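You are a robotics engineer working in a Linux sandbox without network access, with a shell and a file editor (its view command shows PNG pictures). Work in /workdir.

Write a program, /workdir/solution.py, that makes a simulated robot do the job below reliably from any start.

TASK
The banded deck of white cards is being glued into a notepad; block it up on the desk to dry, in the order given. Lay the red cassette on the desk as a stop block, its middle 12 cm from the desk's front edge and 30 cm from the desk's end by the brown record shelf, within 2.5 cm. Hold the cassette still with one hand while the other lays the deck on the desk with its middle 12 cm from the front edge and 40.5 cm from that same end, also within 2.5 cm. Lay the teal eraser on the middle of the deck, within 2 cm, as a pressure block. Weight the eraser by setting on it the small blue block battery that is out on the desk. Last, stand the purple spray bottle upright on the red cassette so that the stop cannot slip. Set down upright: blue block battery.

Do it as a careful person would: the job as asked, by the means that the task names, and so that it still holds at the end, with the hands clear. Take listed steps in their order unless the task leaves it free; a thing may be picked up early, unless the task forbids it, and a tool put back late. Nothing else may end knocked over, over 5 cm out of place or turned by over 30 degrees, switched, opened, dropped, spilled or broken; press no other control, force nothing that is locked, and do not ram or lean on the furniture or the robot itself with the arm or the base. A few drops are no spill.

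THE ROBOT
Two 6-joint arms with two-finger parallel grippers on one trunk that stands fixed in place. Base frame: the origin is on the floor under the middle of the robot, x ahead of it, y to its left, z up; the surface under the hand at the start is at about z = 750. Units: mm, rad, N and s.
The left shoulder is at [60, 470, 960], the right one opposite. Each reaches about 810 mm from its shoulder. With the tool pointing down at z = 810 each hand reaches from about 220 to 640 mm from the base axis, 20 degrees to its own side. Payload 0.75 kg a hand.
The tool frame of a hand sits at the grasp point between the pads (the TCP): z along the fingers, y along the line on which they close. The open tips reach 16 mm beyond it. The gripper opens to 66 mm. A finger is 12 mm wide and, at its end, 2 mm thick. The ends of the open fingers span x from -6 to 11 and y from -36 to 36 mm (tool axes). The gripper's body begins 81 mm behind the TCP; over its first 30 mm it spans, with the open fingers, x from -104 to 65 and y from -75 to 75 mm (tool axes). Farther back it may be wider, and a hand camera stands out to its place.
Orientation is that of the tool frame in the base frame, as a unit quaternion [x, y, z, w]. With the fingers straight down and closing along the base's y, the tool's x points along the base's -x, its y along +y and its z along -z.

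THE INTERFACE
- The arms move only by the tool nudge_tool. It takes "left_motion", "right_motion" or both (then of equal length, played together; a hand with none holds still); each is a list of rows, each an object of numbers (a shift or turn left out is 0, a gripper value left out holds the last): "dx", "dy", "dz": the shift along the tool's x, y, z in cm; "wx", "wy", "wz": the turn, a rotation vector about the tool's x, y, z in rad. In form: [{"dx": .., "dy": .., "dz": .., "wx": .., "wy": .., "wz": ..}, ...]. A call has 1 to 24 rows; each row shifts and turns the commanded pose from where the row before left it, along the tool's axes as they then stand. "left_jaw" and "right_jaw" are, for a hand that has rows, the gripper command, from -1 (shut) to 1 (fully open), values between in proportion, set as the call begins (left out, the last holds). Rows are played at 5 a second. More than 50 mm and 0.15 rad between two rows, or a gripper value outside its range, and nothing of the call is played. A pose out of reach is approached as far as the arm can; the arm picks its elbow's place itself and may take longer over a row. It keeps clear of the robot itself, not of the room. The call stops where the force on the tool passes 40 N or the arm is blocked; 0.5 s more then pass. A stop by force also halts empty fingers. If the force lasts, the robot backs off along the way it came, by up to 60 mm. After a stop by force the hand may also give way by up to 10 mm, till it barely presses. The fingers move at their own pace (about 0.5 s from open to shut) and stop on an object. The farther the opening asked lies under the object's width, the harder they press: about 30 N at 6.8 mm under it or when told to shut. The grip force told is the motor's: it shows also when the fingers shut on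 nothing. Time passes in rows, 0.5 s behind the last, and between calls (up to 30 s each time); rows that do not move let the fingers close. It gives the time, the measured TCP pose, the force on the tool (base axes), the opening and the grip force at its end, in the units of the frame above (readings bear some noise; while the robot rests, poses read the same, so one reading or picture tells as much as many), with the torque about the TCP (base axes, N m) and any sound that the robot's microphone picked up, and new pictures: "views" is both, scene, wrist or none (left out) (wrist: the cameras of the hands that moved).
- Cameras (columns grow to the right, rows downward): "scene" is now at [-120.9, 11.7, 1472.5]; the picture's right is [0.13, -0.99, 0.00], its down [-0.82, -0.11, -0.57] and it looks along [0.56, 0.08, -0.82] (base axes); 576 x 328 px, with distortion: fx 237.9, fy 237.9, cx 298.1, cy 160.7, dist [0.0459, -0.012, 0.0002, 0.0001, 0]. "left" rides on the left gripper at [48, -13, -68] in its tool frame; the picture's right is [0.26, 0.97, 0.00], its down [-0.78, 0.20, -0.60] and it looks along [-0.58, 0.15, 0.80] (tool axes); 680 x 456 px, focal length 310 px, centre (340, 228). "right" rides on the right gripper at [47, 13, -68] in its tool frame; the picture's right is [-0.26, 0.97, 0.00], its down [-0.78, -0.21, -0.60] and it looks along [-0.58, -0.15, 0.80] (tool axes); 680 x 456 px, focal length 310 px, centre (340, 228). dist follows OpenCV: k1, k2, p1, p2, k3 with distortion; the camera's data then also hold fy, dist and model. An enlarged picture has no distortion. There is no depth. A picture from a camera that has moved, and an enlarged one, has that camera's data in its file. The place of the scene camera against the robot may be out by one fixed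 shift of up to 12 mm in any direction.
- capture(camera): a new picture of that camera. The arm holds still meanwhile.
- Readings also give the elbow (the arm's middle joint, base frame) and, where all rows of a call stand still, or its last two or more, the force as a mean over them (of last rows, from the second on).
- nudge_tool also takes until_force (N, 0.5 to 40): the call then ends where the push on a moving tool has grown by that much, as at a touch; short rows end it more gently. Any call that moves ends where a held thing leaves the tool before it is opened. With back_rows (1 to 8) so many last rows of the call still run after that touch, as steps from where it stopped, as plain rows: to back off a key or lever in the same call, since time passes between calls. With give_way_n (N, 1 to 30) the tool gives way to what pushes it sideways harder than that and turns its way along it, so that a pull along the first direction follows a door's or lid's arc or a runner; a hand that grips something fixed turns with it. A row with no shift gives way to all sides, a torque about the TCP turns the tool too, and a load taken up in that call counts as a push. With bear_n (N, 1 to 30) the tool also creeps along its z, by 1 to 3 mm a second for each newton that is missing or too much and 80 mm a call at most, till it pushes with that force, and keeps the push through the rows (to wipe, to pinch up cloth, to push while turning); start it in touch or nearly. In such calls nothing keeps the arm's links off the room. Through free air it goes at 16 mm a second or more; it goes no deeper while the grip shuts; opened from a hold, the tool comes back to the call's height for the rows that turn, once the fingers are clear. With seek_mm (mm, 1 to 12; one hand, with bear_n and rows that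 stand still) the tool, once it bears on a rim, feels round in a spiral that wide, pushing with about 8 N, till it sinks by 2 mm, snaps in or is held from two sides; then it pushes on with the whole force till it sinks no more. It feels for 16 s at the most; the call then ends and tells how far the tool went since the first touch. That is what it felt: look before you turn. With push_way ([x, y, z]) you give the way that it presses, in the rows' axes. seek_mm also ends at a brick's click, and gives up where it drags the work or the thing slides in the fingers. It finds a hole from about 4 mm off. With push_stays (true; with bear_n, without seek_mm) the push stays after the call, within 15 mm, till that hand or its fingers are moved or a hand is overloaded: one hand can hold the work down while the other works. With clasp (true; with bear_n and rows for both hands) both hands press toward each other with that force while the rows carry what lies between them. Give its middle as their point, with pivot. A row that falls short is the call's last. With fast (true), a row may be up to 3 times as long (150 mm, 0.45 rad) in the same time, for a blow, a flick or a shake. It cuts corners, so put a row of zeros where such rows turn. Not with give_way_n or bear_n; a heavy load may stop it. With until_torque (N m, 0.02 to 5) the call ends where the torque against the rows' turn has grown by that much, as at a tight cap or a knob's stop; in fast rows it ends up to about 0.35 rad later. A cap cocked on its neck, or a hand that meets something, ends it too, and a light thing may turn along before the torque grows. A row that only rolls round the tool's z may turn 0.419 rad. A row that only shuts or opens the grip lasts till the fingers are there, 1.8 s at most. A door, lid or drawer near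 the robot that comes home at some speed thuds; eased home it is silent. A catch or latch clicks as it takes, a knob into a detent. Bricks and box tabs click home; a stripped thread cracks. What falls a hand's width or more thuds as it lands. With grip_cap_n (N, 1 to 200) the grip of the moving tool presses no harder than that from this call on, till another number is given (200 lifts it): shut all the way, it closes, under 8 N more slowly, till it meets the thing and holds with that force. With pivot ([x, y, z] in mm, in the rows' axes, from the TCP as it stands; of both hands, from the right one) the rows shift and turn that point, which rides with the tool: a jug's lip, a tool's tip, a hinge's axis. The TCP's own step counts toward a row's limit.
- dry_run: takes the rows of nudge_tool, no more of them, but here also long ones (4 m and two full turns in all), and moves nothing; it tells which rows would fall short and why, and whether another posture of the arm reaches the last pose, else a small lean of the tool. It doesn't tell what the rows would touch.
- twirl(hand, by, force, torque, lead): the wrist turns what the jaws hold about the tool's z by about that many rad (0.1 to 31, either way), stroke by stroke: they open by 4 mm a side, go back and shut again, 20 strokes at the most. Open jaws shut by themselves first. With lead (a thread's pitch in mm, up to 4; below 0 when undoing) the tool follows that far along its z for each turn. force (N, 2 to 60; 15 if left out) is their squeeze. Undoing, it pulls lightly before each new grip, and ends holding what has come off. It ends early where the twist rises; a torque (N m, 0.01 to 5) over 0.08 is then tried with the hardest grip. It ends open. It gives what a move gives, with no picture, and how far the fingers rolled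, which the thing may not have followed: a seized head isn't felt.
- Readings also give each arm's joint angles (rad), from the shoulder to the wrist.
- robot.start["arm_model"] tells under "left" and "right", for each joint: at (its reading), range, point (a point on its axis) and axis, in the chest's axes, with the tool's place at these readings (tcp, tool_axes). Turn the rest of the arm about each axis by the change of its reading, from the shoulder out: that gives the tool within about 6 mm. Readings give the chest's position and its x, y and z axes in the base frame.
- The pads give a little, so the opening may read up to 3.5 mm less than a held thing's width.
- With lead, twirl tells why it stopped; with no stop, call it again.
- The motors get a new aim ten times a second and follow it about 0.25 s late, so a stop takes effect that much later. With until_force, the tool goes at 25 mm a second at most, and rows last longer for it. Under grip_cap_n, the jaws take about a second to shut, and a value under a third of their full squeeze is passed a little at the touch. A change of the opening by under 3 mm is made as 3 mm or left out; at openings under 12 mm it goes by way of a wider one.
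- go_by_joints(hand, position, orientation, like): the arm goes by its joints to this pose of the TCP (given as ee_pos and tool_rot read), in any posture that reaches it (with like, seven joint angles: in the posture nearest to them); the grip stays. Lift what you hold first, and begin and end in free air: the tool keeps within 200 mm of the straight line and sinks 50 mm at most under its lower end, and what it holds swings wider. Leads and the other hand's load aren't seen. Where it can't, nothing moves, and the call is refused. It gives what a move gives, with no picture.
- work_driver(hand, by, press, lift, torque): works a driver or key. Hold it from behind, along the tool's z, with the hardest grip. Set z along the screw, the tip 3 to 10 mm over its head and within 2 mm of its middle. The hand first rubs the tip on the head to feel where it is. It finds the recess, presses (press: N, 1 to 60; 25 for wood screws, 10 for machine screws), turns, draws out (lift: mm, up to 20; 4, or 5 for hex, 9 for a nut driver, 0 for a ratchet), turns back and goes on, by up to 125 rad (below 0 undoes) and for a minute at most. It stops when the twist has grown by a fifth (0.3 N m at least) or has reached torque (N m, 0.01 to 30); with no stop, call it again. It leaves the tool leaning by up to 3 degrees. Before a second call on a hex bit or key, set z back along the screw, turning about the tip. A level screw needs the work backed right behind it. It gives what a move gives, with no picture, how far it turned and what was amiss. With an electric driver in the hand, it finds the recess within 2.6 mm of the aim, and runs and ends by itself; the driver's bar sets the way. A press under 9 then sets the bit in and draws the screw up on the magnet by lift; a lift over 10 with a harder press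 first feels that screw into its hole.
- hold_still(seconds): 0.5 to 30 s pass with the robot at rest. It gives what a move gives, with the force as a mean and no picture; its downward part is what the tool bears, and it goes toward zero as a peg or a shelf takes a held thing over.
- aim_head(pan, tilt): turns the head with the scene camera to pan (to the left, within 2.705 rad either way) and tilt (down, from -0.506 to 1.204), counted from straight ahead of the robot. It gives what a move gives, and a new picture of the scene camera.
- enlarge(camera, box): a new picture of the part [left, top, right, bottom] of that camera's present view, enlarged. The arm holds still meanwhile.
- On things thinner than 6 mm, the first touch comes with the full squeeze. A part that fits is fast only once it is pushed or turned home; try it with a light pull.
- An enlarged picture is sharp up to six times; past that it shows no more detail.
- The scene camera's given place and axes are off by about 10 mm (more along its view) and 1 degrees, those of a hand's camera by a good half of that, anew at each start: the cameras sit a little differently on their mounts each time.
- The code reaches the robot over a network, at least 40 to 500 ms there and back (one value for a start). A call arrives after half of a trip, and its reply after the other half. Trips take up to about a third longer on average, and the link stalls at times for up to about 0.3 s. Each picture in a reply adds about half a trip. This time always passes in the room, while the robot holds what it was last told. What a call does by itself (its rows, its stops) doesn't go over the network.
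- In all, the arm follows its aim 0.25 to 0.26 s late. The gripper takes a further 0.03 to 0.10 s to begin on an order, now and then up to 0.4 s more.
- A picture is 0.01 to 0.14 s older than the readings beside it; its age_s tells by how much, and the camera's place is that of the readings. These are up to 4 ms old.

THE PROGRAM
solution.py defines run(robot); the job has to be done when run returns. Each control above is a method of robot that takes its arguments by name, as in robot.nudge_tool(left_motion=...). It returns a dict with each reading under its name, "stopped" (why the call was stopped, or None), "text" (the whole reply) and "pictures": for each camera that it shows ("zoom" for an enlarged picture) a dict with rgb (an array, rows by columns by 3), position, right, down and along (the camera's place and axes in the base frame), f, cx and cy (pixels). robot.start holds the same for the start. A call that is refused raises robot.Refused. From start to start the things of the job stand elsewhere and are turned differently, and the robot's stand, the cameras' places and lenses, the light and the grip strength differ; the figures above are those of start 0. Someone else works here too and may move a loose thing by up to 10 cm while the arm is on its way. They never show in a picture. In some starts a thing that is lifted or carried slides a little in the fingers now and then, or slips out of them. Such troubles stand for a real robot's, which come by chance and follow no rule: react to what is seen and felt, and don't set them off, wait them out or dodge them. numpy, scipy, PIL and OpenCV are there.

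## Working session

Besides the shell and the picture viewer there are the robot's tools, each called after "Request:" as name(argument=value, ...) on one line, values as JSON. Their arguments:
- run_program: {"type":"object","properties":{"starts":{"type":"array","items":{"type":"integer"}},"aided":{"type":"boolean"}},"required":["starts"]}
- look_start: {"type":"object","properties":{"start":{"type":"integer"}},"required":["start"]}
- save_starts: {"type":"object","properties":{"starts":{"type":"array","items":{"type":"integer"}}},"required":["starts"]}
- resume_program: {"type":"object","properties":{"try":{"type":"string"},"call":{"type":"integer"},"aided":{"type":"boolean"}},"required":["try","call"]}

Start 0 reads:
t: 0.0
left_ee_pos: [305.0, 180.8, 1090.0]
left_tool_rot: [0.0, 1.0, 0.005, -0.004]
left_ft_force: [0.4, 0.2, 0.1]
left_torque: [-0.06, -0.04, -0.03]
left_finger_gap: 66.0
left_gripper_force: 0.0
left_joint angles: [0.867, 0.08, 0.0, 1.372, 0.0, 1.7, 0.867]
left_elbow: [114.1, 405.8, 1254.0]
right_ee_pos: [331.8, -124.4, 1042.4]
right_tool_rot: [-0.001, 1.0, -0.005, -0.004]
right_ft_force: [-0.5, 0.2, -0.3]
right_torque: [-0.01, 0.03, -0.01]
right_finger_gap: 66.0
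right_gripper_force: 0.1
right_joint angles: [0.904, 0.29, 0.0, 1.243, 0.0, 1.623, 0.902]
right_elbow: [148.0, -358.0, 1230.8]
chest position: [0.1, 0.0, 960.0]
chest axes: [[1.0, 0.0, 0.0], [0.0, 1.0, 0.0], [0.0, 0.0, 1.0]]
head pan, tilt: [0.134, 0.97]
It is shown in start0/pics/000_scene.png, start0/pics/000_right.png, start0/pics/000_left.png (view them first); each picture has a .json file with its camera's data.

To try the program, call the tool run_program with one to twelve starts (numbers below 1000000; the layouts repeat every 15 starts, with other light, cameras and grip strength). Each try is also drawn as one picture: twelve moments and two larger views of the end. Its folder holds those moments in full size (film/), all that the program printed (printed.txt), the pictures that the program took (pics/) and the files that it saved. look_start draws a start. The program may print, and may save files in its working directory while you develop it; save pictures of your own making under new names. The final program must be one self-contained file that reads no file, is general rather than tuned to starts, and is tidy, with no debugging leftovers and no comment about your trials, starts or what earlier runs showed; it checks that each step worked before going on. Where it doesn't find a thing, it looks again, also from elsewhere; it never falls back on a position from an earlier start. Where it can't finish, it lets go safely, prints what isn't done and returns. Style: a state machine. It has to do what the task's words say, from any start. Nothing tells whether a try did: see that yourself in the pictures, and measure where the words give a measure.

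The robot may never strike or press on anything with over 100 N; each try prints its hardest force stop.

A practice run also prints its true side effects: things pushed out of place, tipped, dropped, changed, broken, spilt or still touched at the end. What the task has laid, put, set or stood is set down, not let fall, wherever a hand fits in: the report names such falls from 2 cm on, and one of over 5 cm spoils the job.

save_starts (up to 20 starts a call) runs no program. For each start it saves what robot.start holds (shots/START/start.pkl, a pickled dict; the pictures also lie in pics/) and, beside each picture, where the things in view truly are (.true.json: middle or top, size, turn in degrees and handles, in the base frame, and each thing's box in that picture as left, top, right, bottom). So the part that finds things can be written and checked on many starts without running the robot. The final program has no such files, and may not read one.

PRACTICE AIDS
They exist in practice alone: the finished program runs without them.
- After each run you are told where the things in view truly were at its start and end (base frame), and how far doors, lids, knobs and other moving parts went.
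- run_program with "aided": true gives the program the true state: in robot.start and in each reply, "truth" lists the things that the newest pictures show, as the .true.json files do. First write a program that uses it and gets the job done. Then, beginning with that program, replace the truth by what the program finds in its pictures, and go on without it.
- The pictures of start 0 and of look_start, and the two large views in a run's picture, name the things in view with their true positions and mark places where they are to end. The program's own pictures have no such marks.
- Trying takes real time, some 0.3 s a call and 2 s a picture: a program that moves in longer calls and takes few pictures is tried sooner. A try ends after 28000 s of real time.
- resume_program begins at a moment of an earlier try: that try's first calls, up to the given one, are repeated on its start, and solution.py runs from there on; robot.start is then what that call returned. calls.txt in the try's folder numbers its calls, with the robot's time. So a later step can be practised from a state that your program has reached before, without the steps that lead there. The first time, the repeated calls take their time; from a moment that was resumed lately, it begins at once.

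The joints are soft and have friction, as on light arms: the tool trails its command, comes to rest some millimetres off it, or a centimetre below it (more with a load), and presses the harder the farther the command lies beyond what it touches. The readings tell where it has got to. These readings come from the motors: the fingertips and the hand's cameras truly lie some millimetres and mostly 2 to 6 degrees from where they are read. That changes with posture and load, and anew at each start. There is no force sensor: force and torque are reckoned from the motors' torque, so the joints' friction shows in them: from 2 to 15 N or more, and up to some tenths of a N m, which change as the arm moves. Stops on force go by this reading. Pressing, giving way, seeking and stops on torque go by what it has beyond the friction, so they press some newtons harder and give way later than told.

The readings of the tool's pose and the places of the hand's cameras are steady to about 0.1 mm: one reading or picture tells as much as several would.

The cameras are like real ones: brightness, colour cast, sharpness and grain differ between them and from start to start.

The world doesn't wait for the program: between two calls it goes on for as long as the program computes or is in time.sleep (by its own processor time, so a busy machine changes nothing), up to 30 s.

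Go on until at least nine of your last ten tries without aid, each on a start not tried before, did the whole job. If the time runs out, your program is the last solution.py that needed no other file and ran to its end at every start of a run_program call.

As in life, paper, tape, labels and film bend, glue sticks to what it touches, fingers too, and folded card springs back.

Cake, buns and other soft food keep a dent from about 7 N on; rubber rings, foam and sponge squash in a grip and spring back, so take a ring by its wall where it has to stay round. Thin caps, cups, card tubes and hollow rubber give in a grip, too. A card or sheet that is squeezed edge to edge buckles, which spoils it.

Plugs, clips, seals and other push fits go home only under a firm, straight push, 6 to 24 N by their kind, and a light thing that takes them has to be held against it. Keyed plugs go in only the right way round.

```bash
cd /workdir; ls -laR . | head -50; cat start0/pics/*.json; nproc; free -g; python3 -c "import cv2, scipy, numpy; print(cv2.__version__, scipy.__version__, numpy.__version__)"; pip list 2>/dev/null
```

```text
.:
total 16
drwxr-xr-x  4 agent agent 4096 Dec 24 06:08 .
drwxr-xr-x 22 root  root  4096 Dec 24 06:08 ..
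drwxr-xr-x  2 agent agent 4096 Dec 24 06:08 pics
drwxr-xr-x  3 agent agent 4096 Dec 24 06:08 start0

./pics:
total 8
drwxr-xr-x 2 agent agent 4096 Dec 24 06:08 .
drwxr-xr-x 4 agent agent 4096 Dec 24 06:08 ..

./start0:
total 12
drwxr-xr-x 3 agent agent 4096 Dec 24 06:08 .
drwxr-xr-x 4 agent agent 4096 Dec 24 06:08 ..
drwxr-xr-x 2 agent agent 4096 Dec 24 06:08 pics

./start0/pics:
total 1076
drwxr-xr-x 2 agent agent   4096 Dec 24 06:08 .
drwxr-xr-x 3 agent agent   4096 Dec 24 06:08 ..
-rw-r--r-- 1 agent agent    193 Jan  1  1970 000_left.json
-rw-r--r-- 1 agent agent 389575 Jan  1  1970 000_left.png
-rw-r--r-- 1 agent agent    199 Jan  1  1970 000_right.json
-rw-r--r-- 1 agent agent 396630 Jan  1  1970 000_right.png
-rw-r--r-- 1 agent agent    270 Jan  1  1970 000_scene.json
-rw-r--r-- 1 agent agent 290055 Jan  1  1970 000_scene.png
{"position": [257.4, 166.2, 1158.0], "right": [-0.2553, 0.9669, 0.0101], "down": [0.78, 0.1997, 0.593], "along": [0.5713, 0.1593, -0.8051], "f": 310.1, "cx": 340.0, "cy": 228.0, "age_s": 0.085}{"position": [285.0, -111.3, 1111.8], "right": [0.2553, 0.9668, -0.0124], "down": [0.7807, -0.1985, 0.5925], "along": [0.5704, -0.1609, -0.8055], "f": 310.1, "cx": 340.0, "cy": 228.0, "age_s": 0.086}{"position": [-120.9, 11.7, 1472.5], "right": [0.1345, -0.9909, 0.0], "down": [-0.8174, -0.1109, -0.5653], "along": [0.5602, 0.076, -0.8249], "f": 237.9, "cx": 298.1, "cy": 160.7, "fy": 237.9, "dist": [0.0459, -0.012, 0.0002, 0.0001, 0], "model": "radial", "age_s": 0.1}2
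               total        used        free      shared  buff/cache   available
Mem:               3           0           3           0           0           3
Swap:              0           0           0
4.12.0 1.16.1 2.3.5
```

View /workdir/start0/pics/000_scene.png

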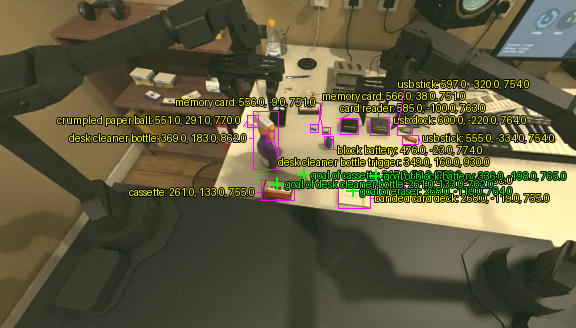

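View /workdir/start0/pics/000_right.png

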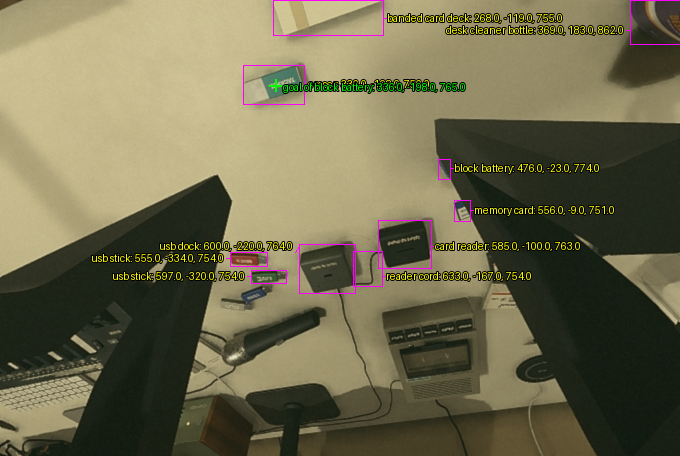

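View /workdir/start0/pics/000_left.png

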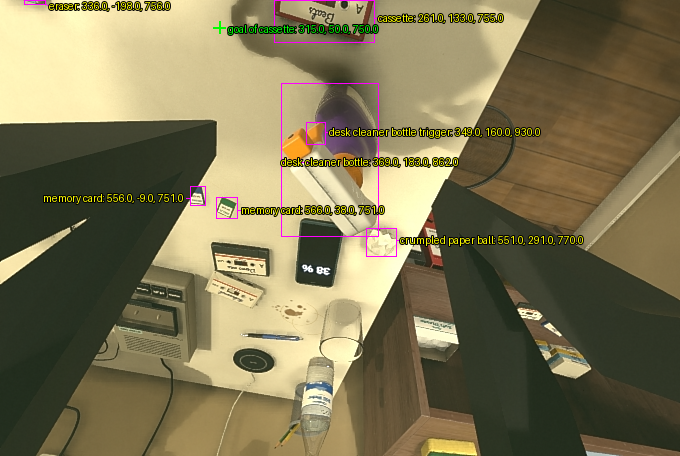

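Request:
save_starts(starts=[0,1,2,3,4,5,6,7,8,9,10,11,12,13,14,15,16,17,18,19])

```text
shots/0: start.pkl, pics/000_scene.true.json, pics/000_right.true.json, pics/000_left.true.json
shots/1: start.pkl, pics/000_scene.true.json, pics/000_right.true.json, pics/000_left.true.json
shots/2: start.pkl, pics/000_scene.true.json, pics/000_right.true.json, pics/000_left.true.json
shots/3: start.pkl, pics/000_scene.true.json, pics/000_right.true.json, pics/000_left.true.json
shots/4: start.pkl, pics/000_scene.true.json, pics/000_right.true.json, pics/000_left.true.json
shots/5: start.pkl, pics/000_scene.true.json, pics/000_right.true.json, pics/000_left.true.json
shots/6: start.pkl, pics/000_scene.true.json, pics/000_right.true.json, pics/000_left.true.json
shots/7: start.pkl, pics/000_scene.true.json, pics/000_right.true.json, pics/000_left.true.json
shots/8: start.pkl, pics/000_scene.true.json, pics/000_right.true.json, pics/000_left.true.json
shots/9: start.pkl, pics/000_scene.true.json, pics/000_right.true.json, pics/000_left.true.json
shots/10: start.pkl, pics/000_scene.true.json, pics/000_right.true.json, pics/000_left.true.json
shots/11: start.pkl, pics/000_scene.true.json, pics/000_right.true.json, pics/000_left.true.json
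shots/12: start.pkl, pics/000_scene.true.json, pics/000_right.true.json, pics/000_left.true.json
shots/13: start.pkl, pics/000_scene.true.json, pics/000_right.true.json, pics/000_left.true.json
shots/14: start.pkl, pics/000_scene.true.json, pics/000_right.true.json, pics/000_left.true.json
shots/15: start.pkl, pics/000_scene.true.json, pics/000_right.true.json, pics/000_left.true.json
shots/16: start.pkl, pics/000_scene.true.json, pics/000_right.true.json, pics/000_left.true.json
shots/17: start.pkl, pics/000_scene.true.json, pics/000_right.true.json, pics/000_left.true.json
shots/18: start.pkl, pics/000_scene.true.json, pics/000_right.true.json, pics/000_left.true.json
shots/19: start.pkl, pics/000_scene.true.json, pics/000_right.true.json, pics/000_left.true.json
```

```bash
cd /workdir; ls -R shots | head -40; cat shots/0/pics/*scene*.true.json
```

```text
shots:
0
1
10
11
12
13
14
15
16
17
18
19
2
3
4
5
6
7
8
9

shots/0:
pics
start.pkl

shots/0/pics:
000_left.json
000_left.png
000_left.true.json
000_right.json
000_right.png
000_right.true.json
000_scene.json
000_scene.png
000_scene.true.json

shots/1:
pics
start.pkl
{"time_s": 0.0, "things": [{"name": "cassette", "centre": [261.0, 133.0, 755.0], "size": [100.0, 64.0, 10.0], "yaw": -90.0, "tilt": 0, "foot_top_z": [750.0, 759.0], "box": [261, 179, 294, 200]}, {"name": "desk front", "top": [345.0, -700.0, 750.0], "size": [1960.0, 260.0], "yaw": -90.0}, {"name": "banded card deck", "centre": [268.0, -119.0, 755.0], "size": [100.0, 58.0, 11.0], "yaw": -90.0, "tilt": 0, "foot_top_z": [750.0, 761.0], "box": [338, 187, 370, 208]}, {"name": "eraser", "centre": [336.0, -198.0, 756.0], "size": [62.0, 22.0, 12.0], "yaw": -90.0, "tilt": 0, "foot_top_z": [750.0, 762.0], "box": [367, 178, 387, 187]}, {"name": "block battery", "centre":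 [476.0, -23.0, 774.0], "size": [26.0, 18.0, 48.0], "yaw": 59.0, "tilt": 0, "foot_top_z": [750.0, 798.0], "box": [324, 136, 333, 149]}, {"name": "desk cleaner bottle", "centre": [369.0, 183.0, 862.0], "size": [99.0, 52.0, 225.0], "yaw": 48.0, "tilt": 0, "foot_top_z": [750.0, 975.0], "box": [253, 111, 278, 169]}, {"name": "desk cleaner bottle trigger", "centre": [349.0, 160.0, 930.0], "handles": [[344.0, 155.0, 925.0]], "moves": "turns", "axis": [0.74, -0.67, 0.0], "pivot": [352.0, 163.0, 953.0], "now": -0.0, "shut_open": [0.0, 20.0], "box": [267, 131, 274, 141]}, {"name": "card reader", "centre": [585.0, -100.0, 763.0], "size": [66.0, 60.0, 26.0], "yaw": -90.0, "tilt": 0, "foot_top_z": [750.0, 776.0], "box": [340, 118, 358, 134]}, {"name": "memory card", "centre": [556.0, -9.0, 751.0], "size": [24.0, 2.0, 32.0], "yaw": -80.0, "tilt": 90, "foot_top_z": [750.0, 752.0], "box": [322, 127, 330, 134]}, {"name": "usb dock", "centre": [600.0, -220.0, 764.0], "size": [70.0, 70.0, 28.0], "yaw": -90.0, "tilt": 0, "foot_top_z": [750.0, 778.0], "box": [370, 117, 389, 135]}, {"name": "memory card", "centre": [566.0, 38.0, 751.0], "size": [24.0, 2.0, 32.0], "yaw": -105.0, "tilt": 90, "foot_top_z": [750.0, 752.0], "box": [310, 124, 318, 132]}, {"name": "reader cord", "centre": [633.0, -167.0, 754.0], "corners": [[660.0, -166.0, 752.0], [595.0, -134.0, 758.0], [593.0, -141.0, 758.0], [647.0, -200.0, 758.0]], "top_z": 758.0}, {"name": "usb stick", "centre": [555.0, -334.0, 754.0], "size": [19.0, 9.0, 54.0], "yaw": -20.0, "tilt": 90, "foot_top_z": [750.0, 759.0], "box": [402, 135, 418, 144]}, {"name": "crumpled paper ball", "centre": [551.0, 291.0, 770.0], "size": [48.0, 47.0, 39.0], "yaw": -90.0, "tilt": 0, "foot_top_z": [750.0, 789.0], "box": [247, 115, 258, 127]}, {"name": "usb stick",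 "centre": [597.0, -320.0, 754.0], "size": [19.0, 9.0, 54.0], "yaw": -12.0, "tilt": 90, "foot_top_z": [750.0, 759.0], "box": [397, 127, 412, 135]}]}
```

```bash
cd /workdir; cat > /tmp/a.py <<'E'
import pickle, json, numpy as np
d=pickle.load(open('shots/0/start.pkl','rb'))
for k,v in d.items():
    if k=='pictures':
        for c,p in v.items(): print(c,{a:(b if a!='rgb' else b.shape) for a,b in p.items()})
    else: print(k,repr(v))
for s in range(20):
    T={}
    for c in ['scene','left','right']:
        for t in json.load(open(f'shots/{s}/pics/000_{c}.true.json'))['things']:
            T.setdefault(t['name'],t)
    print('---',s)
    for n in T:
        if n in ['cassette','desk front','banded card deck','eraser','block battery','desk cleaner bottle']:
            t=T[n]; print('  ',n,t.get('centre',t.get('top')),t['size'],t['yaw'],t.get('tilt'))
    print('   others',[n for n in T if n not in ['cassette','desk front','banded card deck','eraser','block battery','desk cleaner bottle']])
E
python3 /tmp/a.py
```

```text
stopped None
text 't: 0.0\nleft_ee_pos: [305.0, 180.8, 1090.0]\nleft_tool_rot: [0.0, 1.0, 0.005, -0.004]\nleft_ft_force: [0.4, 0.2, 0.1]\nleft_torque: [-0.06, -0.04, -0.03]\nleft_finger_gap: 66.0\nleft_gripper_force: 0.0\nleft_joint angles: [0.867, 0.08, 0.0, 1.372, 0.0, 1.7, 0.867]\nleft_elbow: [114.1, 405.8, 1254.0]\nright_ee_pos: [331.8, -124.4, 1042.4]\nright_tool_rot: [-0.001, 1.0, -0.005, -0.004]\nright_ft_force: [-0.5, 0.2, -0.3]\nright_torque: [-0.01, 0.03, -0.01]\nright_finger_gap: 66.0\nright_gripper_force: 0.1\nright_joint angles: [0.904, 0.29, 0.0, 1.243, 0.0, 1.623, 0.902]\nright_elbow: [148.0, -358.0, 1230.8]\nchest position: [0.1, 0.0, 960.0]\nchest axes: [[1.0, 0.0, 0.0], [0.0, 1.0, 0.0], [0.0, 0.0, 1.0]]\nhead pan, tilt: [0.134, 0.97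]'
t 0.0
left_ee_pos [305.0, 180.8, 1090.0]
left_tool_rot [0.0, 1.0, 0.005, -0.004]
left_ft_force [0.4, 0.2, 0.1]
left_torque [-0.06, -0.04, -0.03]
left_finger_gap 66.0
left_gripper_force 0.0
left_joint angles [0.867, 0.08, 0.0, 1.372, 0.0, 1.7, 0.867]
left_elbow [114.1, 405.8, 1254.0]
right_ee_pos [331.8, -124.4, 1042.4]
right_tool_rot [-0.001, 1.0, -0.005, -0.004]
right_ft_force [-0.5, 0.2, -0.3]
right_torque [-0.01, 0.03, -0.01]
right_finger_gap 66.0
right_gripper_force 0.1
right_joint angles [0.904, 0.29, 0.0, 1.243, 0.0, 1.623, 0.902]
right_elbow [148.0, -358.0, 1230.8]
chest position [0.1, 0.0, 960.0]
chest axes [[1.0, 0.0, 0.0], [0.0, 1.0, 0.0], [0.0, 0.0, 1.0]]
head pan, tilt [0.134, 0.97]
scene {'position': array([-120.9,   11.7, 1472.5]), 'right': array([ 0.1345, -0.9909,  0.    ]), 'down': array([-0.8174, -0.1109, -0.5653]), 'along': array([ 0.5602,  0.076 , -0.8249]), 'f': 237.9, 'cx': 298.1, 'cy': 160.7, 'fy': 237.9, 'dist': array([ 0.0459, -0.012 ,  0.0002,  0.0001,  0.    ]), 'model': 'radial', 'age_s': 0.1, 'rgb': (328, 576, 3)}
right {'position': array([ 285. , -111.3, 1111.8]), 'right': array([ 0.2553,  0.9668, -0.0124]), 'down': array([ 0.7807, -0.1985,  0.5925]), 'along': array([ 0.5704, -0.1609, -0.8055]), 'f': 310.1, 'cx': 340.0, 'cy': 228.0, 'age_s': 0.086, 'rgb': (456, 680, 3)}
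left {'position': array([ 257.4,  166.2, 1158. ]), 'right': array([-0.2553,  0.9669,  0.0101]), 'down': array([0.78  , 0.1997, 0.593 ]), 'along': array([ 0.5713,  0.1593, -0.8051]), 'f': 310.1, 'cx': 340.0, 'cy': 228.0, 'age_s': 0.085, 'rgb': (456, 680, 3)}
arm_model {'left': {'at': [0.86795, 0.08046, 0.0, 1.37218, -0.00017, 1.70065, 0.86673], 'range': [[-3.05433, 3.05433], [-1.81514, 1.22173], [0.0, 0.0], [0.03491, 3.10669], [-3.05433, 3.05433], [-1.8326, 2.19911], [-3.05433, 3.05433]], 'point': [[60.0, 470.0, -48.0], [60.0, 470.0, 0.0], [60.0, 470.0, 0.0], [113.9, 406.3, 294.2], [242.3, 254.8, 317.8], [306.5, 179.0, 329.6], [305.7, 180.0, 224.9]], 'axis': [[0.0, 0.0, -1.0], [0.763, 0.6464, 0.0], [0.0, 0.0, 0.0], [0.763, 0.6464, 0.0], [-0.6419, 0.7577, -0.118], [0.763, 0.6464, 0.0002], [0.0073, -0.009, 0.9999]], 'slides': [False, False, False, False, False, False, False], 'tcp': [305.1, 180.8, 129.9], 'tool_axes': [[-1.0, 0.0005, 0.0065], [0.0005, 1.0, 0.009], [-0.0065, 0.009, -0.9999]]}, 'right': {'at': [0.9046, 0.2892, 0.0, 1.24285, 0.00035, 1.62281, 0.90251], 'range': [[-3.05433, 3.05433], [-1.81514, 1.22173], [0.0, 0.0], [0.03491, 3.10669], [-3.05433, 3.05433], [-1.8326, 2.19911], [-3.05433, 3.05433]], 'point': [[60.0, -470.0, -48.1], [60.0, -470.0, 0.0], [60.0, -470.0, 0.0], [148.1, -357.9, 270.6], [271.7, -200.8, 278.3], [333.4, -122.2, 282.2], [332.5, -123.3, 177.5]], 'axis': [[0.0, 0.0, 1.0], [-0.7861, 0.6181, 0.0], [0.0, 0.0, 0.0], [-0.7861, 0.6181, 0.0], [0.6176, 0.7855, 0.0389], [-0.7861, 0.618, 0.0004], [-0.0084, -0.0102, -0.9999]], 'slides': [False, False, False, False, False, False, False], 'tcp': [331.8, -124.3, 82.5], 'tool_axes': [[-1.0, -0.0012, 0.0077], [-0.0013, 0.9999, -0.0101], [-0.0076, -0.0102, -0.9999]]}}
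--- 0
   cassette [261.0, 133.0, 755.0] [100.0, 64.0, 10.0] -90.0 0
   desk front [345.0, -700.0, 750.0] [1960.0, 260.0] -90.0 None
   banded card deck [268.0, -119.0, 755.0] [100.0, 58.0, 11.0] -90.0 0
   eraser [336.0, -198.0, 756.0] [62.0, 22.0, 12.0] -90.0 0
   block battery [476.0, -23.0, 774.0] [26.0, 18.0, 48.0] 59.0 0
   desk cleaner bottle [369.0, 183.0, 862.0] [99.0, 52.0, 225.0] 48.0 0
   others ['desk cleaner bottle trigger', 'card reader', 'memory card', 'usb dock', 'reader cord', 'usb stick', 'crumpled paper ball']
--- 1
   cassette [404.0, 250.0, 755.0] [100.0, 64.0, 10.0] -90.0 0
   desk front [445.0, -650.0, 750.0] [1960.0, 260.0] -90.0 None
   banded card deck [423.0, -129.0, 755.0] [100.0, 58.0, 11.0] -90.0 0
   eraser [540.0, -113.0, 756.0] [62.0, 22.0, 12.0] -90.0 0
   block battery [555.0, 55.0, 774.0] [26.0, 18.0, 48.0] -166.0 0
   desk cleaner bottle [568.0, 208.0, 862.0] [99.0, 52.0, 225.0] 117.0 0
   others ['desk cleaner bottle trigger', 'card reader', 'memory card', 'usb dock', 'usb stick', 'crumpled paper ball']
--- 2
   cassette [374.0, 153.0, 755.0] [100.0, 64.0, 10.0] -90.0 0
   desk front [445.0, -750.0, 750.0] [1960.0, 260.0] -90.0 None
   banded card deck [352.0, -179.0, 755.0] [100.0, 58.0, 11.0] -90.0 0
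   eraser [505.0, -286.0, 756.0] [62.0, 22.0, 12.0] -90.0 0
   block battery [510.0, -74.0, 774.0] [26.0, 18.0, 48.0] -170.0 0
   desk cleaner bottle [488.0, 131.0, 862.0] [99.0, 52.0, 225.0] -58.0 0
   others ['desk cleaner bottle trigger', 'crumpled paper ball']
--- 3
   cassette [332.0, 147.0, 755.0] [100.0, 64.0, 10.0] -90.0 0
   desk front [395.0, -700.0, 750.0] [1960.0, 260.0] -90.0 None
   banded card deck [304.0, -210.0, 755.0] [100.0, 58.0, 11.0] -90.0 0
   eraser [474.0, -163.0, 756.0] [62.0, 22.0, 12.0] -90.0 0
   block battery [478.0, 57.0, 774.0] [26.0, 18.0, 48.0] 88.0 0
   desk cleaner bottle [433.0, 228.0, 862.0] [99.0, 52.0, 225.0] -49.0 0
   others ['desk cleaner bottle trigger', 'card reader', 'memory card', 'usb dock', 'usb stick', 'reader cord', 'microphone receiver']
--- 4
   cassette [325.0, 247.0, 755.0] [100.0, 64.0, 10.0] -90.0 0
   desk front [395.0, -650.0, 750.0] [1960.0, 260.0] -90.0 None
   banded card deck [342.0, -97.0, 755.0] [100.0, 58.0, 11.0] -90.0 0
   eraser [493.0, -217.0, 756.0] [62.0, 22.0, 12.0] -90.0 0
   block battery [466.0, 40.0, 774.0] [26.0, 18.0, 48.0] -124.0 0
   desk cleaner bottle [440.0, 278.0, 862.0] [99.0, 52.0, 225.0] 17.0 0
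   others ['desk cleaner bottle trigger', 'crumpled paper ball', 'mobile phone', 'card reader', 'memory card', 'usb dock', 'usb stick', 'reader cord']
--- 5
   cassette [324.0, 165.0, 755.0] [100.0, 64.0, 10.0] -90.0 0
   desk front [395.0, -650.0, 750.0] [1960.0, 260.0] -90.0 None
   banded card deck [328.0, -118.0, 755.0] [100.0, 58.0, 11.0] -90.0 0
   eraser [462.0, -76.0, 756.0] [62.0, 22.0, 12.0] -90.0 0
   block battery [476.0, 31.0, 774.0] [26.0, 18.0, 48.0] -73.0 0
   desk cleaner bottle [442.0, 197.0, 862.0] [99.0, 52.0, 225.0] -178.0 0
   others ['card reader', 'memory card', 'usb dock', 'usb stick', 'reader cord', 'crumpled paper ball']
--- 6
   cassette [290.0, 119.0, 755.0] [100.0, 64.0, 10.0] -90.0 0
   banded card deck [278.0, -191.0, 755.0] [100.0, 58.0, 11.0] -90.0 0
   eraser [446.0, -252.0, 756.0] [62.0, 22.0, 12.0] -90.0 0
   block battery [419.0, 15.0, 774.0] [26.0, 18.0, 48.0] 82.0 0
   desk cleaner bottle [432.0, 195.0, 862.0] [99.0, 52.0, 225.0] -64.0 0
   others ['desk cleaner bottle trigger', 'card reader', 'memory card', 'usb dock', 'reader cord', 'usb stick', 'tape stop key']
--- 7
   cassette [430.0, 174.0, 755.0] [100.0, 64.0, 10.0] -90.0 0
   desk front [445.0, -650.0, 750.0] [1960.0, 260.0] -90.0 None
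   banded card deck [416.0, -123.0, 755.0] [100.0, 58.0, 11.0] -90.0 0
   eraser [526.0, -102.0, 756.0] [62.0, 22.0, 12.0] -90.0 0
   block battery [508.0, 101.0, 774.0] [26.0, 18.0, 48.0] 66.0 0
   desk cleaner bottle [565.0, 231.0, 862.0] [99.0, 52.0, 225.0] -107.0 0
   others ['desk cleaner bottle trigger']
--- 8
   cassette [336.0, 68.0, 755.0] [100.0, 64.0, 10.0] -90.0 0
   desk front [395.0, -750.0, 750.0] [1960.0, 260.0] -90.0 None
   banded card deck [335.0, -252.0, 755.0] [100.0, 58.0, 11.0] -90.0 0
   eraser [488.0, -238.0, 756.0] [62.0, 22.0, 12.0] -90.0 0
   block battery [514.0, -61.0, 774.0] [26.0, 18.0, 48.0] -64.0 0
   desk cleaner bottle [461.0, 168.0, 862.0] [99.0, 52.0, 225.0] -1.0 0
   others ['desk cleaner bottle trigger', 'crumpled paper ball', 'memory card', 'mobile phone', 'card reader']
--- 9
   cassette [306.0, 110.0, 755.0] [100.0, 64.0, 10.0] -90.0 0
   desk front [395.0, -750.0, 750.0] [1960.0, 260.0] -90.0 None
   banded card deck [313.0, -232.0, 755.0] [100.0, 58.0, 11.0] -90.0 0
   eraser [409.0, -281.0, 756.0] [62.0, 22.0, 12.0] -90.0 0
   block battery [476.0, -57.0, 774.0] [26.0, 18.0, 48.0] -39.0 0
   desk cleaner bottle [474.0, 188.0, 862.0] [99.0, 52.0, 225.0] 131.0 0
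   others ['desk cleaner bottle trigger', 'card reader', 'memory card']
--- 10
   cassette [387.0, 148.0, 755.0] [100.0, 64.0, 10.0] -90.0 0
   desk front [445.0, -700.0, 750.0] [1960.0, 260.0] -90.0 None
   banded card deck [387.0, -202.0, 755.0] [100.0, 58.0, 11.0] -90.0 0
   eraser [530.0, -150.0, 756.0] [62.0, 22.0, 12.0] -90.0 0
   block battery [507.0, 4.0, 774.0] [26.0, 18.0, 48.0] -130.0 0
   desk cleaner bottle [501.0, 189.0, 862.0] [99.0, 52.0, 225.0] -42.0 0
   others ['desk cleaner bottle trigger', 'card reader', 'memory card']
--- 11
   cassette [344.0, 79.0, 755.0] [100.0, 64.0, 10.0] -90.0 0
   banded card deck [354.0, -230.0, 755.0] [100.0, 58.0, 11.0] -90.0 0
   eraser [499.0, -215.0, 756.0] [62.0, 22.0, 12.0] -90.0 0
   block battery [499.0, 13.0, 774.0] [26.0, 18.0, 48.0] -74.0 0
   desk cleaner bottle [512.0, 219.0, 862.0] [99.0, 52.0, 225.0] 180.0 0
   others ['desk cleaner bottle trigger', 'memory card', 'card reader']
--- 12
   cassette [325.0, 110.0, 755.0] [100.0, 64.0, 10.0] -90.0 0
   banded card deck [324.0, -136.0, 755.0] [100.0, 58.0, 11.0] -90.0 0
   eraser [411.0, -154.0, 756.0] [62.0, 22.0, 12.0] -90.0 0
   block battery [498.0, 12.0, 774.0] [26.0, 18.0, 48.0] 37.0 0
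   desk cleaner bottle [495.0, 96.0, 862.0] [99.0, 52.0, 225.0] 67.0 0
   others ['desk cleaner bottle trigger', 'crumpled paper ball', 'memory card', 'mobile phone', 'card reader', 'usb dock', 'reader cord', 'usb stick']
--- 13
   cassette [277.0, 150.0, 755.0] [100.0, 64.0, 10.0] -90.0 0
   desk front [345.0, -700.0, 750.0] [1960.0, 260.0] -90.0 None
   banded card deck [258.0, -129.0, 755.0] [100.0, 58.0, 11.0] -90.0 0
   eraser [418.0, -121.0, 756.0] [62.0, 22.0, 12.0] -90.0 0
   block battery [395.0, 64.0, 774.0] [26.0, 18.0, 48.0] 44.0 0
   desk cleaner bottle [422.0, 246.0, 862.0] [99.0, 52.0, 225.0] -175.0 0
   others ['memory card', 'card reader', 'mobile phone', 'usb dock', 'reader cord', 'usb stick']
--- 14
   cassette [283.0, 110.0, 755.0] [100.0, 64.0, 10.0] -90.0 0
   desk front [345.0, -700.0, 750.0] [1960.0, 260.0] -90.0 None
   banded card deck [286.0, -175.0, 755.0] [100.0, 58.0, 11.0] -90.0 0
   eraser [422.0, -107.0, 756.0] [62.0, 22.0, 12.0] -90.0 0
   block battery [449.0, 19.0, 774.0] [26.0, 18.0, 48.0] 115.0 0
   desk cleaner bottle [476.0, 175.0, 862.0] [99.0, 52.0, 225.0] 94.0 0
   others ['desk cleaner bottle trigger', 'card reader', 'memory card', 'usb dock', 'reader cord', 'usb stick']
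--- 15
   cassette [261.0, 133.0, 755.0] [100.0, 64.0, 10.0] -90.0 0
   desk front [345.0, -700.0, 750.0] [1960.0, 260.0] -90.0 None
   banded card deck [268.0, -119.0, 755.0] [100.0, 58.0, 11.0] -90.0 0
   eraser [336.0, -198.0, 756.0] [62.0, 22.0, 12.0] -90.0 0
   block battery [476.0, -23.0, 774.0] [26.0, 18.0, 48.0] 59.0 0
   desk cleaner bottle [369.0, 183.0, 862.0] [99.0, 52.0, 225.0] 48.0 0
   others ['desk cleaner bottle trigger', 'crumpled paper ball', 'memory card', 'mobile phone']
--- 16
   cassette [404.0, 250.0, 755.0] [100.0, 64.0, 10.0] -90.0 0
   desk front [445.0, -650.0, 750.0] [1960.0, 260.0] -90.0 None
   banded card deck [423.0, -129.0, 755.0] [100.0, 58.0, 11.0] -90.0 0
   eraser [540.0, -113.0, 756.0] [62.0, 22.0, 12.0] -90.0 0
   block battery [555.0, 55.0, 774.0] [26.0, 18.0, 48.0] -166.0 0
   desk cleaner bottle [568.0, 208.0, 862.0] [99.0, 52.0, 225.0] 117.0 0
   others ['desk cleaner bottle trigger', 'crumpled paper ball', 'memory card', 'mobile phone']
--- 17
   cassette [374.0, 153.0, 755.0] [100.0, 64.0, 10.0] -90.0 0
   desk front [445.0, -750.0, 750.0] [1960.0, 260.0] -90.0 None
   banded card deck [352.0, -179.0, 755.0] [100.0, 58.0, 11.0] -90.0 0
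   eraser [505.0, -286.0, 756.0] [62.0, 22.0, 12.0] -90.0 0
   block battery [510.0, -74.0, 774.0] [26.0, 18.0, 48.0] -170.0 0
   desk cleaner bottle [488.0, 131.0, 862.0] [99.0, 52.0, 225.0] -58.0 0
   others ['desk cleaner bottle trigger', 'crumpled paper ball']
--- 18
   cassette [332.0, 147.0, 755.0] [100.0, 64.0, 10.0] -90.0 0
   desk front [395.0, -700.0, 750.0] [1960.0, 260.0] -90.0 None
   banded card deck [304.0, -210.0, 755.0] [100.0, 58.0, 11.0] -90.0 0
   eraser [474.0, -163.0, 756.0] [62.0, 22.0, 12.0] -90.0 0
   block battery [478.0, 57.0, 774.0] [26.0, 18.0, 48.0] 88.0 0
   desk cleaner bottle [433.0, 228.0, 862.0] [99.0, 52.0, 225.0] -49.0 0
   others ['desk cleaner bottle trigger', 'card reader', 'memory card', 'usb dock']
--- 19
   cassette [325.0, 247.0, 755.0] [100.0, 64.0, 10.0] -90.0 0
   desk front [395.0, -650.0, 750.0] [1960.0, 260.0] -90.0 None
   banded card deck [342.0, -97.0, 755.0] [100.0, 58.0, 11.0] -90.0 0
   eraser [493.0, -217.0, 756.0] [62.0, 22.0, 12.0] -90.0 0
   block battery [466.0, 40.0, 774.0] [26.0, 18.0, 48.0] -124.0 0
   desk cleaner bottle [440.0, 277.0, 862.0] [99.0, 52.0, 225.0] 17.0 0
   others ['desk cleaner bottle trigger', 'memory card', 'card reader', 'usb dock', 'crumpled paper ball', 'reader cord', 'usb stick']
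```

```bash
cd /workdir; mkdir -p view; cat > /tmp/a.py <<'E'
import pickle, json, numpy as np, cv2
ims=[]
for s in range(20):
    d=pickle.load(open(f'shots/{s}/start.pkl','rb'))
    im=d['pictures']['scene']['rgb'][:,:,::-1].copy()
    cv2.putText(im,str(s),(10,300),0,1,(0,255,0),2)
    ims.append(im)
    p=d['pictures']['scene']
    print(s,p['position'],p['f'],p['cx'],p['cy'],p.get('dist'),d['head pan, tilt'],d['left_ee_pos'],d['right_ee_pos'],d['chest position'], d['pictures']['left']['f'], im.shape, d['pictures']['left']['rgb'].shape)
for k in range(2):
    rows=[np.hstack(ims[k*9+i*3:k*9+i*3+3]) for i in range(3)]
    cv2.imwrite(f'view/m{k}.png',np.vstack(rows))
d=pickle.load(open(f'shots/0/start.pkl','rb'))
cv2.imwrite('view/s0.png',cv2.resize(d['pictures']['scene']['rgb'][:,:,::-1],None,fx=3,fy=3,interpolation=cv2.INTER_CUBIC))
E
python3 /tmp/a.py
```

```text
0 [-120.9   11.7 1472.5] 237.9 298.1 160.7 [ 0.0459 -0.012   0.0002  0.0001  0.    ] [0.134, 0.97] [305.0, 180.8, 1090.0] [331.8, -124.4, 1042.4] [0.1, 0.0, 960.0] 310.1 (328, 576, 3) (456, 680, 3)
1 [-118.2   28.3 1479.8] 203.0 298.1 160.7 [ 0.0459 -0.012   0.0002  0.0001  0.    ] [0.309, 0.89] [339.5, 244.5, 1055.5] [336.2, -110.6, 977.1] [-0.0, 0.0, 960.1] 310.1 (328, 576, 3) (456, 680, 3)
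2 [-123.3  -26.2 1473.5] 239.2 298.1 160.7 [ 0.0459 -0.012   0.0002  0.0001  0.    ] [-0.304, 0.958] [333.3, 119.3, 1050.4] [301.8, -186.1, 1093.1] [-0.0, 0.1, 959.9] 310.1 (328, 576, 3) (456, 680, 3)
3 [-115.2    4.2 1478.3] 261.3 298.1 160.7 [ 0.0459 -0.012   0.0002  0.0001  0.    ] [0.045, 0.906] [315.0, 161.6, 1056.8] [391.6, -145.7, 977.0] [0.0, -0.0, 960.1] 310.1 (328, 576, 3) (456, 680, 3)
4 [-111.5   17.9 1485. ] 245.3 298.1 160.7 [ 0.0459 -0.012   0.0002  0.0001  0.    ] [0.185, 0.834] [419.2, 329.4, 1027.9] [338.9, -102.0, 1012.2] [-0.1, 0.2, 959.9] 310.1 (328, 576, 3) (456, 680, 3)
5 [-120.7   28.6 1477.2] 259.3 298.1 160.7 [ 0.0459 -0.012   0.0002  0.0001  0.    ] [0.319, 0.918] [312.7, 165.9, 1057.1] [344.5, -82.1, 1041.1] [-0.0, 0.0, 960.1] 310.1 (328, 576, 3) (456, 680, 3)
6 [-115.4   18.2 1480.1] 263.8 298.1 160.7 [ 0.0459 -0.012   0.0002  0.0001  0.    ] [0.195, 0.885] [260.9, 127.3, 1079.5] [381.4, -171.2, 977.6] [-0.1, -0.1, 960.0] 310.1 (328, 576, 3) (456, 680, 3)
7 [-116.9   13.8 1477.4] 242.3 298.1 160.7 [ 0.0459 -0.012   0.0002  0.0001  0.    ] [0.152, 0.915] [315.9, 160.4, 1047.4] [274.0, -95.4, 1059.9] [0.1, 0.0, 959.9] 310.1 (328, 576, 3) (456, 680, 3)
8 [-109.3  -19.3 1488.5] 205.3 298.1 160.7 [ 0.0459 -0.012   0.0002  0.0001  0.    ] [-0.195, 0.799] [336.1, 111.0, 1006.9] [320.8, -149.1, 1052.6] [0.0, 0.1, 960.1] 310.1 (328, 576, 3) (456, 680, 3)
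9 [-109.1  -17.5 1488.3] 239.1 298.1 160.7 [ 0.0459 -0.012   0.0002  0.0001  0.    ] [-0.178, 0.801] [282.0, 67.7, 1066.6] [310.6, -170.0, 1072.5] [-0.1, 0.1, 960.0] 310.1 (328, 576, 3) (456, 680, 3)
10 [-119.3   18.6 1475.7] 209.3 298.1 160.7 [ 0.0459 -0.012   0.0002  0.0001  0.    ] [0.209, 0.935] [313.2, 166.4, 1104.6] [325.2, -139.9, 1008.2] [0.0, 0.1, 960.0] 310.1 (328, 576, 3) (456, 680, 3)
11 [-119.3   24.6 1477.3] 273.2 298.1 160.7 [ 0.0459 -0.012   0.0002  0.0001  0.    ] [0.272, 0.916] [269.8, 107.7, 1089.0] [323.2, -144.6, 1064.8] [0.0, 0.0, 959.9] 310.1 (328, 576, 3) (456, 680, 3)
12 [-129.6   44.  1475. ] 207.9 298.1 160.7 [ 0.0459 -0.012   0.0002  0.0001  0.    ] [0.518, 0.942] [370.7, 194.6, 1006.9] [337.5, -105.7, 1020.8] [0.1, 0.0, 960.0] 310.1 (328, 576, 3) (456, 680, 3)
13 [-114.2   35.8 1488.3] 210.8 298.1 160.7 [ 0.0459 -0.012   0.0002  0.0001  0.    ] [0.368, 0.801] [360.7, 211.5, 1016.0] [345.4, -78.3, 999.8] [-0.1, -0.1, 960.0] 310.1 (328, 576, 3) (456, 680, 3)
14 [-134.1   30.4 1465. ] 200.9 298.1 160.7 [ 0.0459 -0.012   0.0002  0.0001  0.    ] [0.394, 1.061] [260.4, 127.9, 1090.1] [333.0, -119.9, 1011.7] [-0.0, -0.0, 960.0] 310.1 (328, 576, 3) (456, 680, 3)
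15 [-124.6   36.9 1476.3] 214.3 298.1 160.7 [ 0.0459 -0.012   0.0002  0.0001  0.    ] [0.421, 0.927] [324.8, 142.7, 1042.1] [264.9, -118.0, 1080.1] [-0.1, 0.1, 960.0] 310.1 (328, 576, 3) (456, 680, 3)
16 [-115.7  -13.7 1478.8] 260.6 298.1 160.7 [ 0.0459 -0.012   0.0002  0.0001  0.    ] [-0.148, 0.901] [401.7, 240.1, 1013.3] [336.1, -111.6, 1049.6] [0.0, 0.1, 960.2] 310.1 (328, 576, 3) (456, 680, 3)
17 [-112.4  -15.1 1483.2] 223.4 298.1 160.7 [ 0.0459 -0.012   0.0002  0.0001  0.    ] [-0.159, 0.853] [329.9, 128.6, 1050.4] [309.4, -172.8, 1075.7] [-0.0, -0.1, 960.0] 310.1 (328, 576, 3) (456, 680, 3)
18 [-114.2    2.  1479.4] 220.8 298.1 160.7 [ 0.0459 -0.012   0.0002  0.0001  0.    ] [0.021, 0.894] [309.7, 172.5, 1097.1] [330.7, -127.1, 1058.2] [0.0, 0.1, 960.0] 310.1 (328, 576, 3) (456, 680, 3)
19 [-116.1    4.4 1477.2] 257.3 298.1 160.7 [ 0.0459 -0.012   0.0002  0.0001  0.    ] [0.049, 0.918] [334.9, 251.4, 1072.5] [350.9, -42.5, 1004.1] [-0.0, -0.2, 960.2] 310.1 (328, 576, 3) (456, 680, 3)
```

View /workdir/view/m0.png

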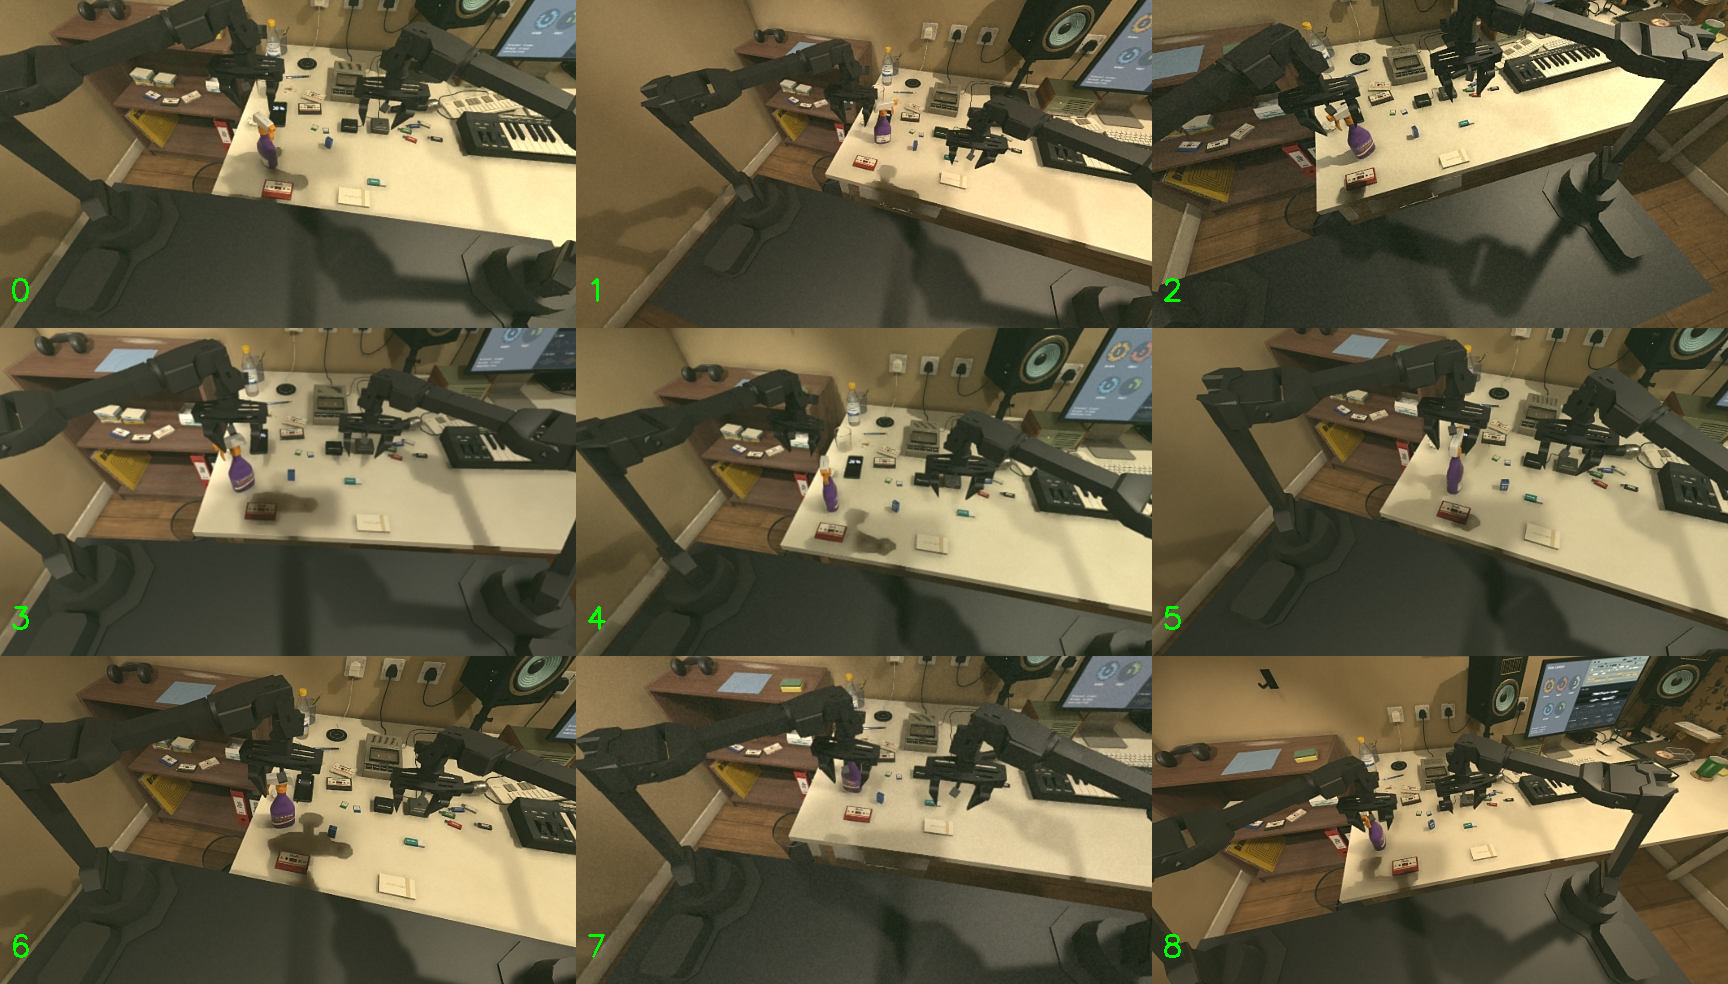

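View /workdir/view/s0.png

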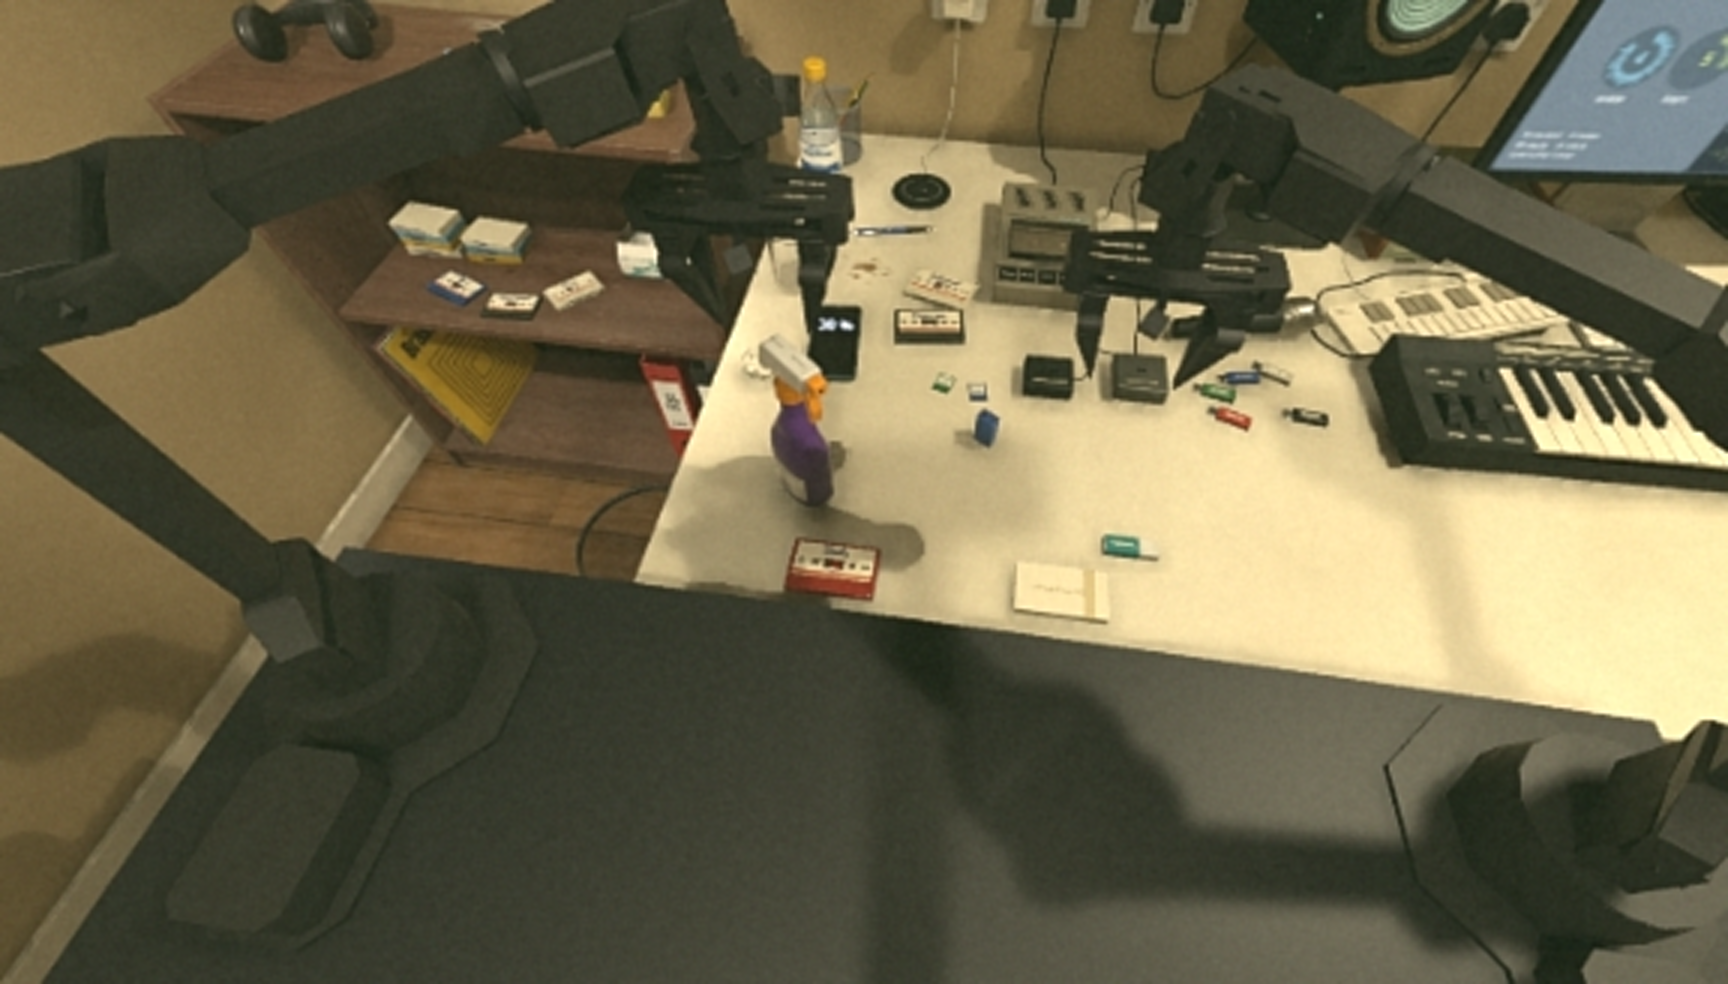

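```bash
cd /workdir; cat > /tmp/a.py <<'E'
import pickle, json, numpy as np, cv2
ims=[]
for s in [1,4,7]:
    d=pickle.load(open(f'shots/{s}/start.pkl','rb'))
    ims.append(np.hstack([d['pictures'][c]['rgb'][:,:,::-1] for c in ['left','right']]))
cv2.imwrite('view/w.png',np.vstack(ims))
E
python3 /tmp/a.py
```

```text
(no output)
```

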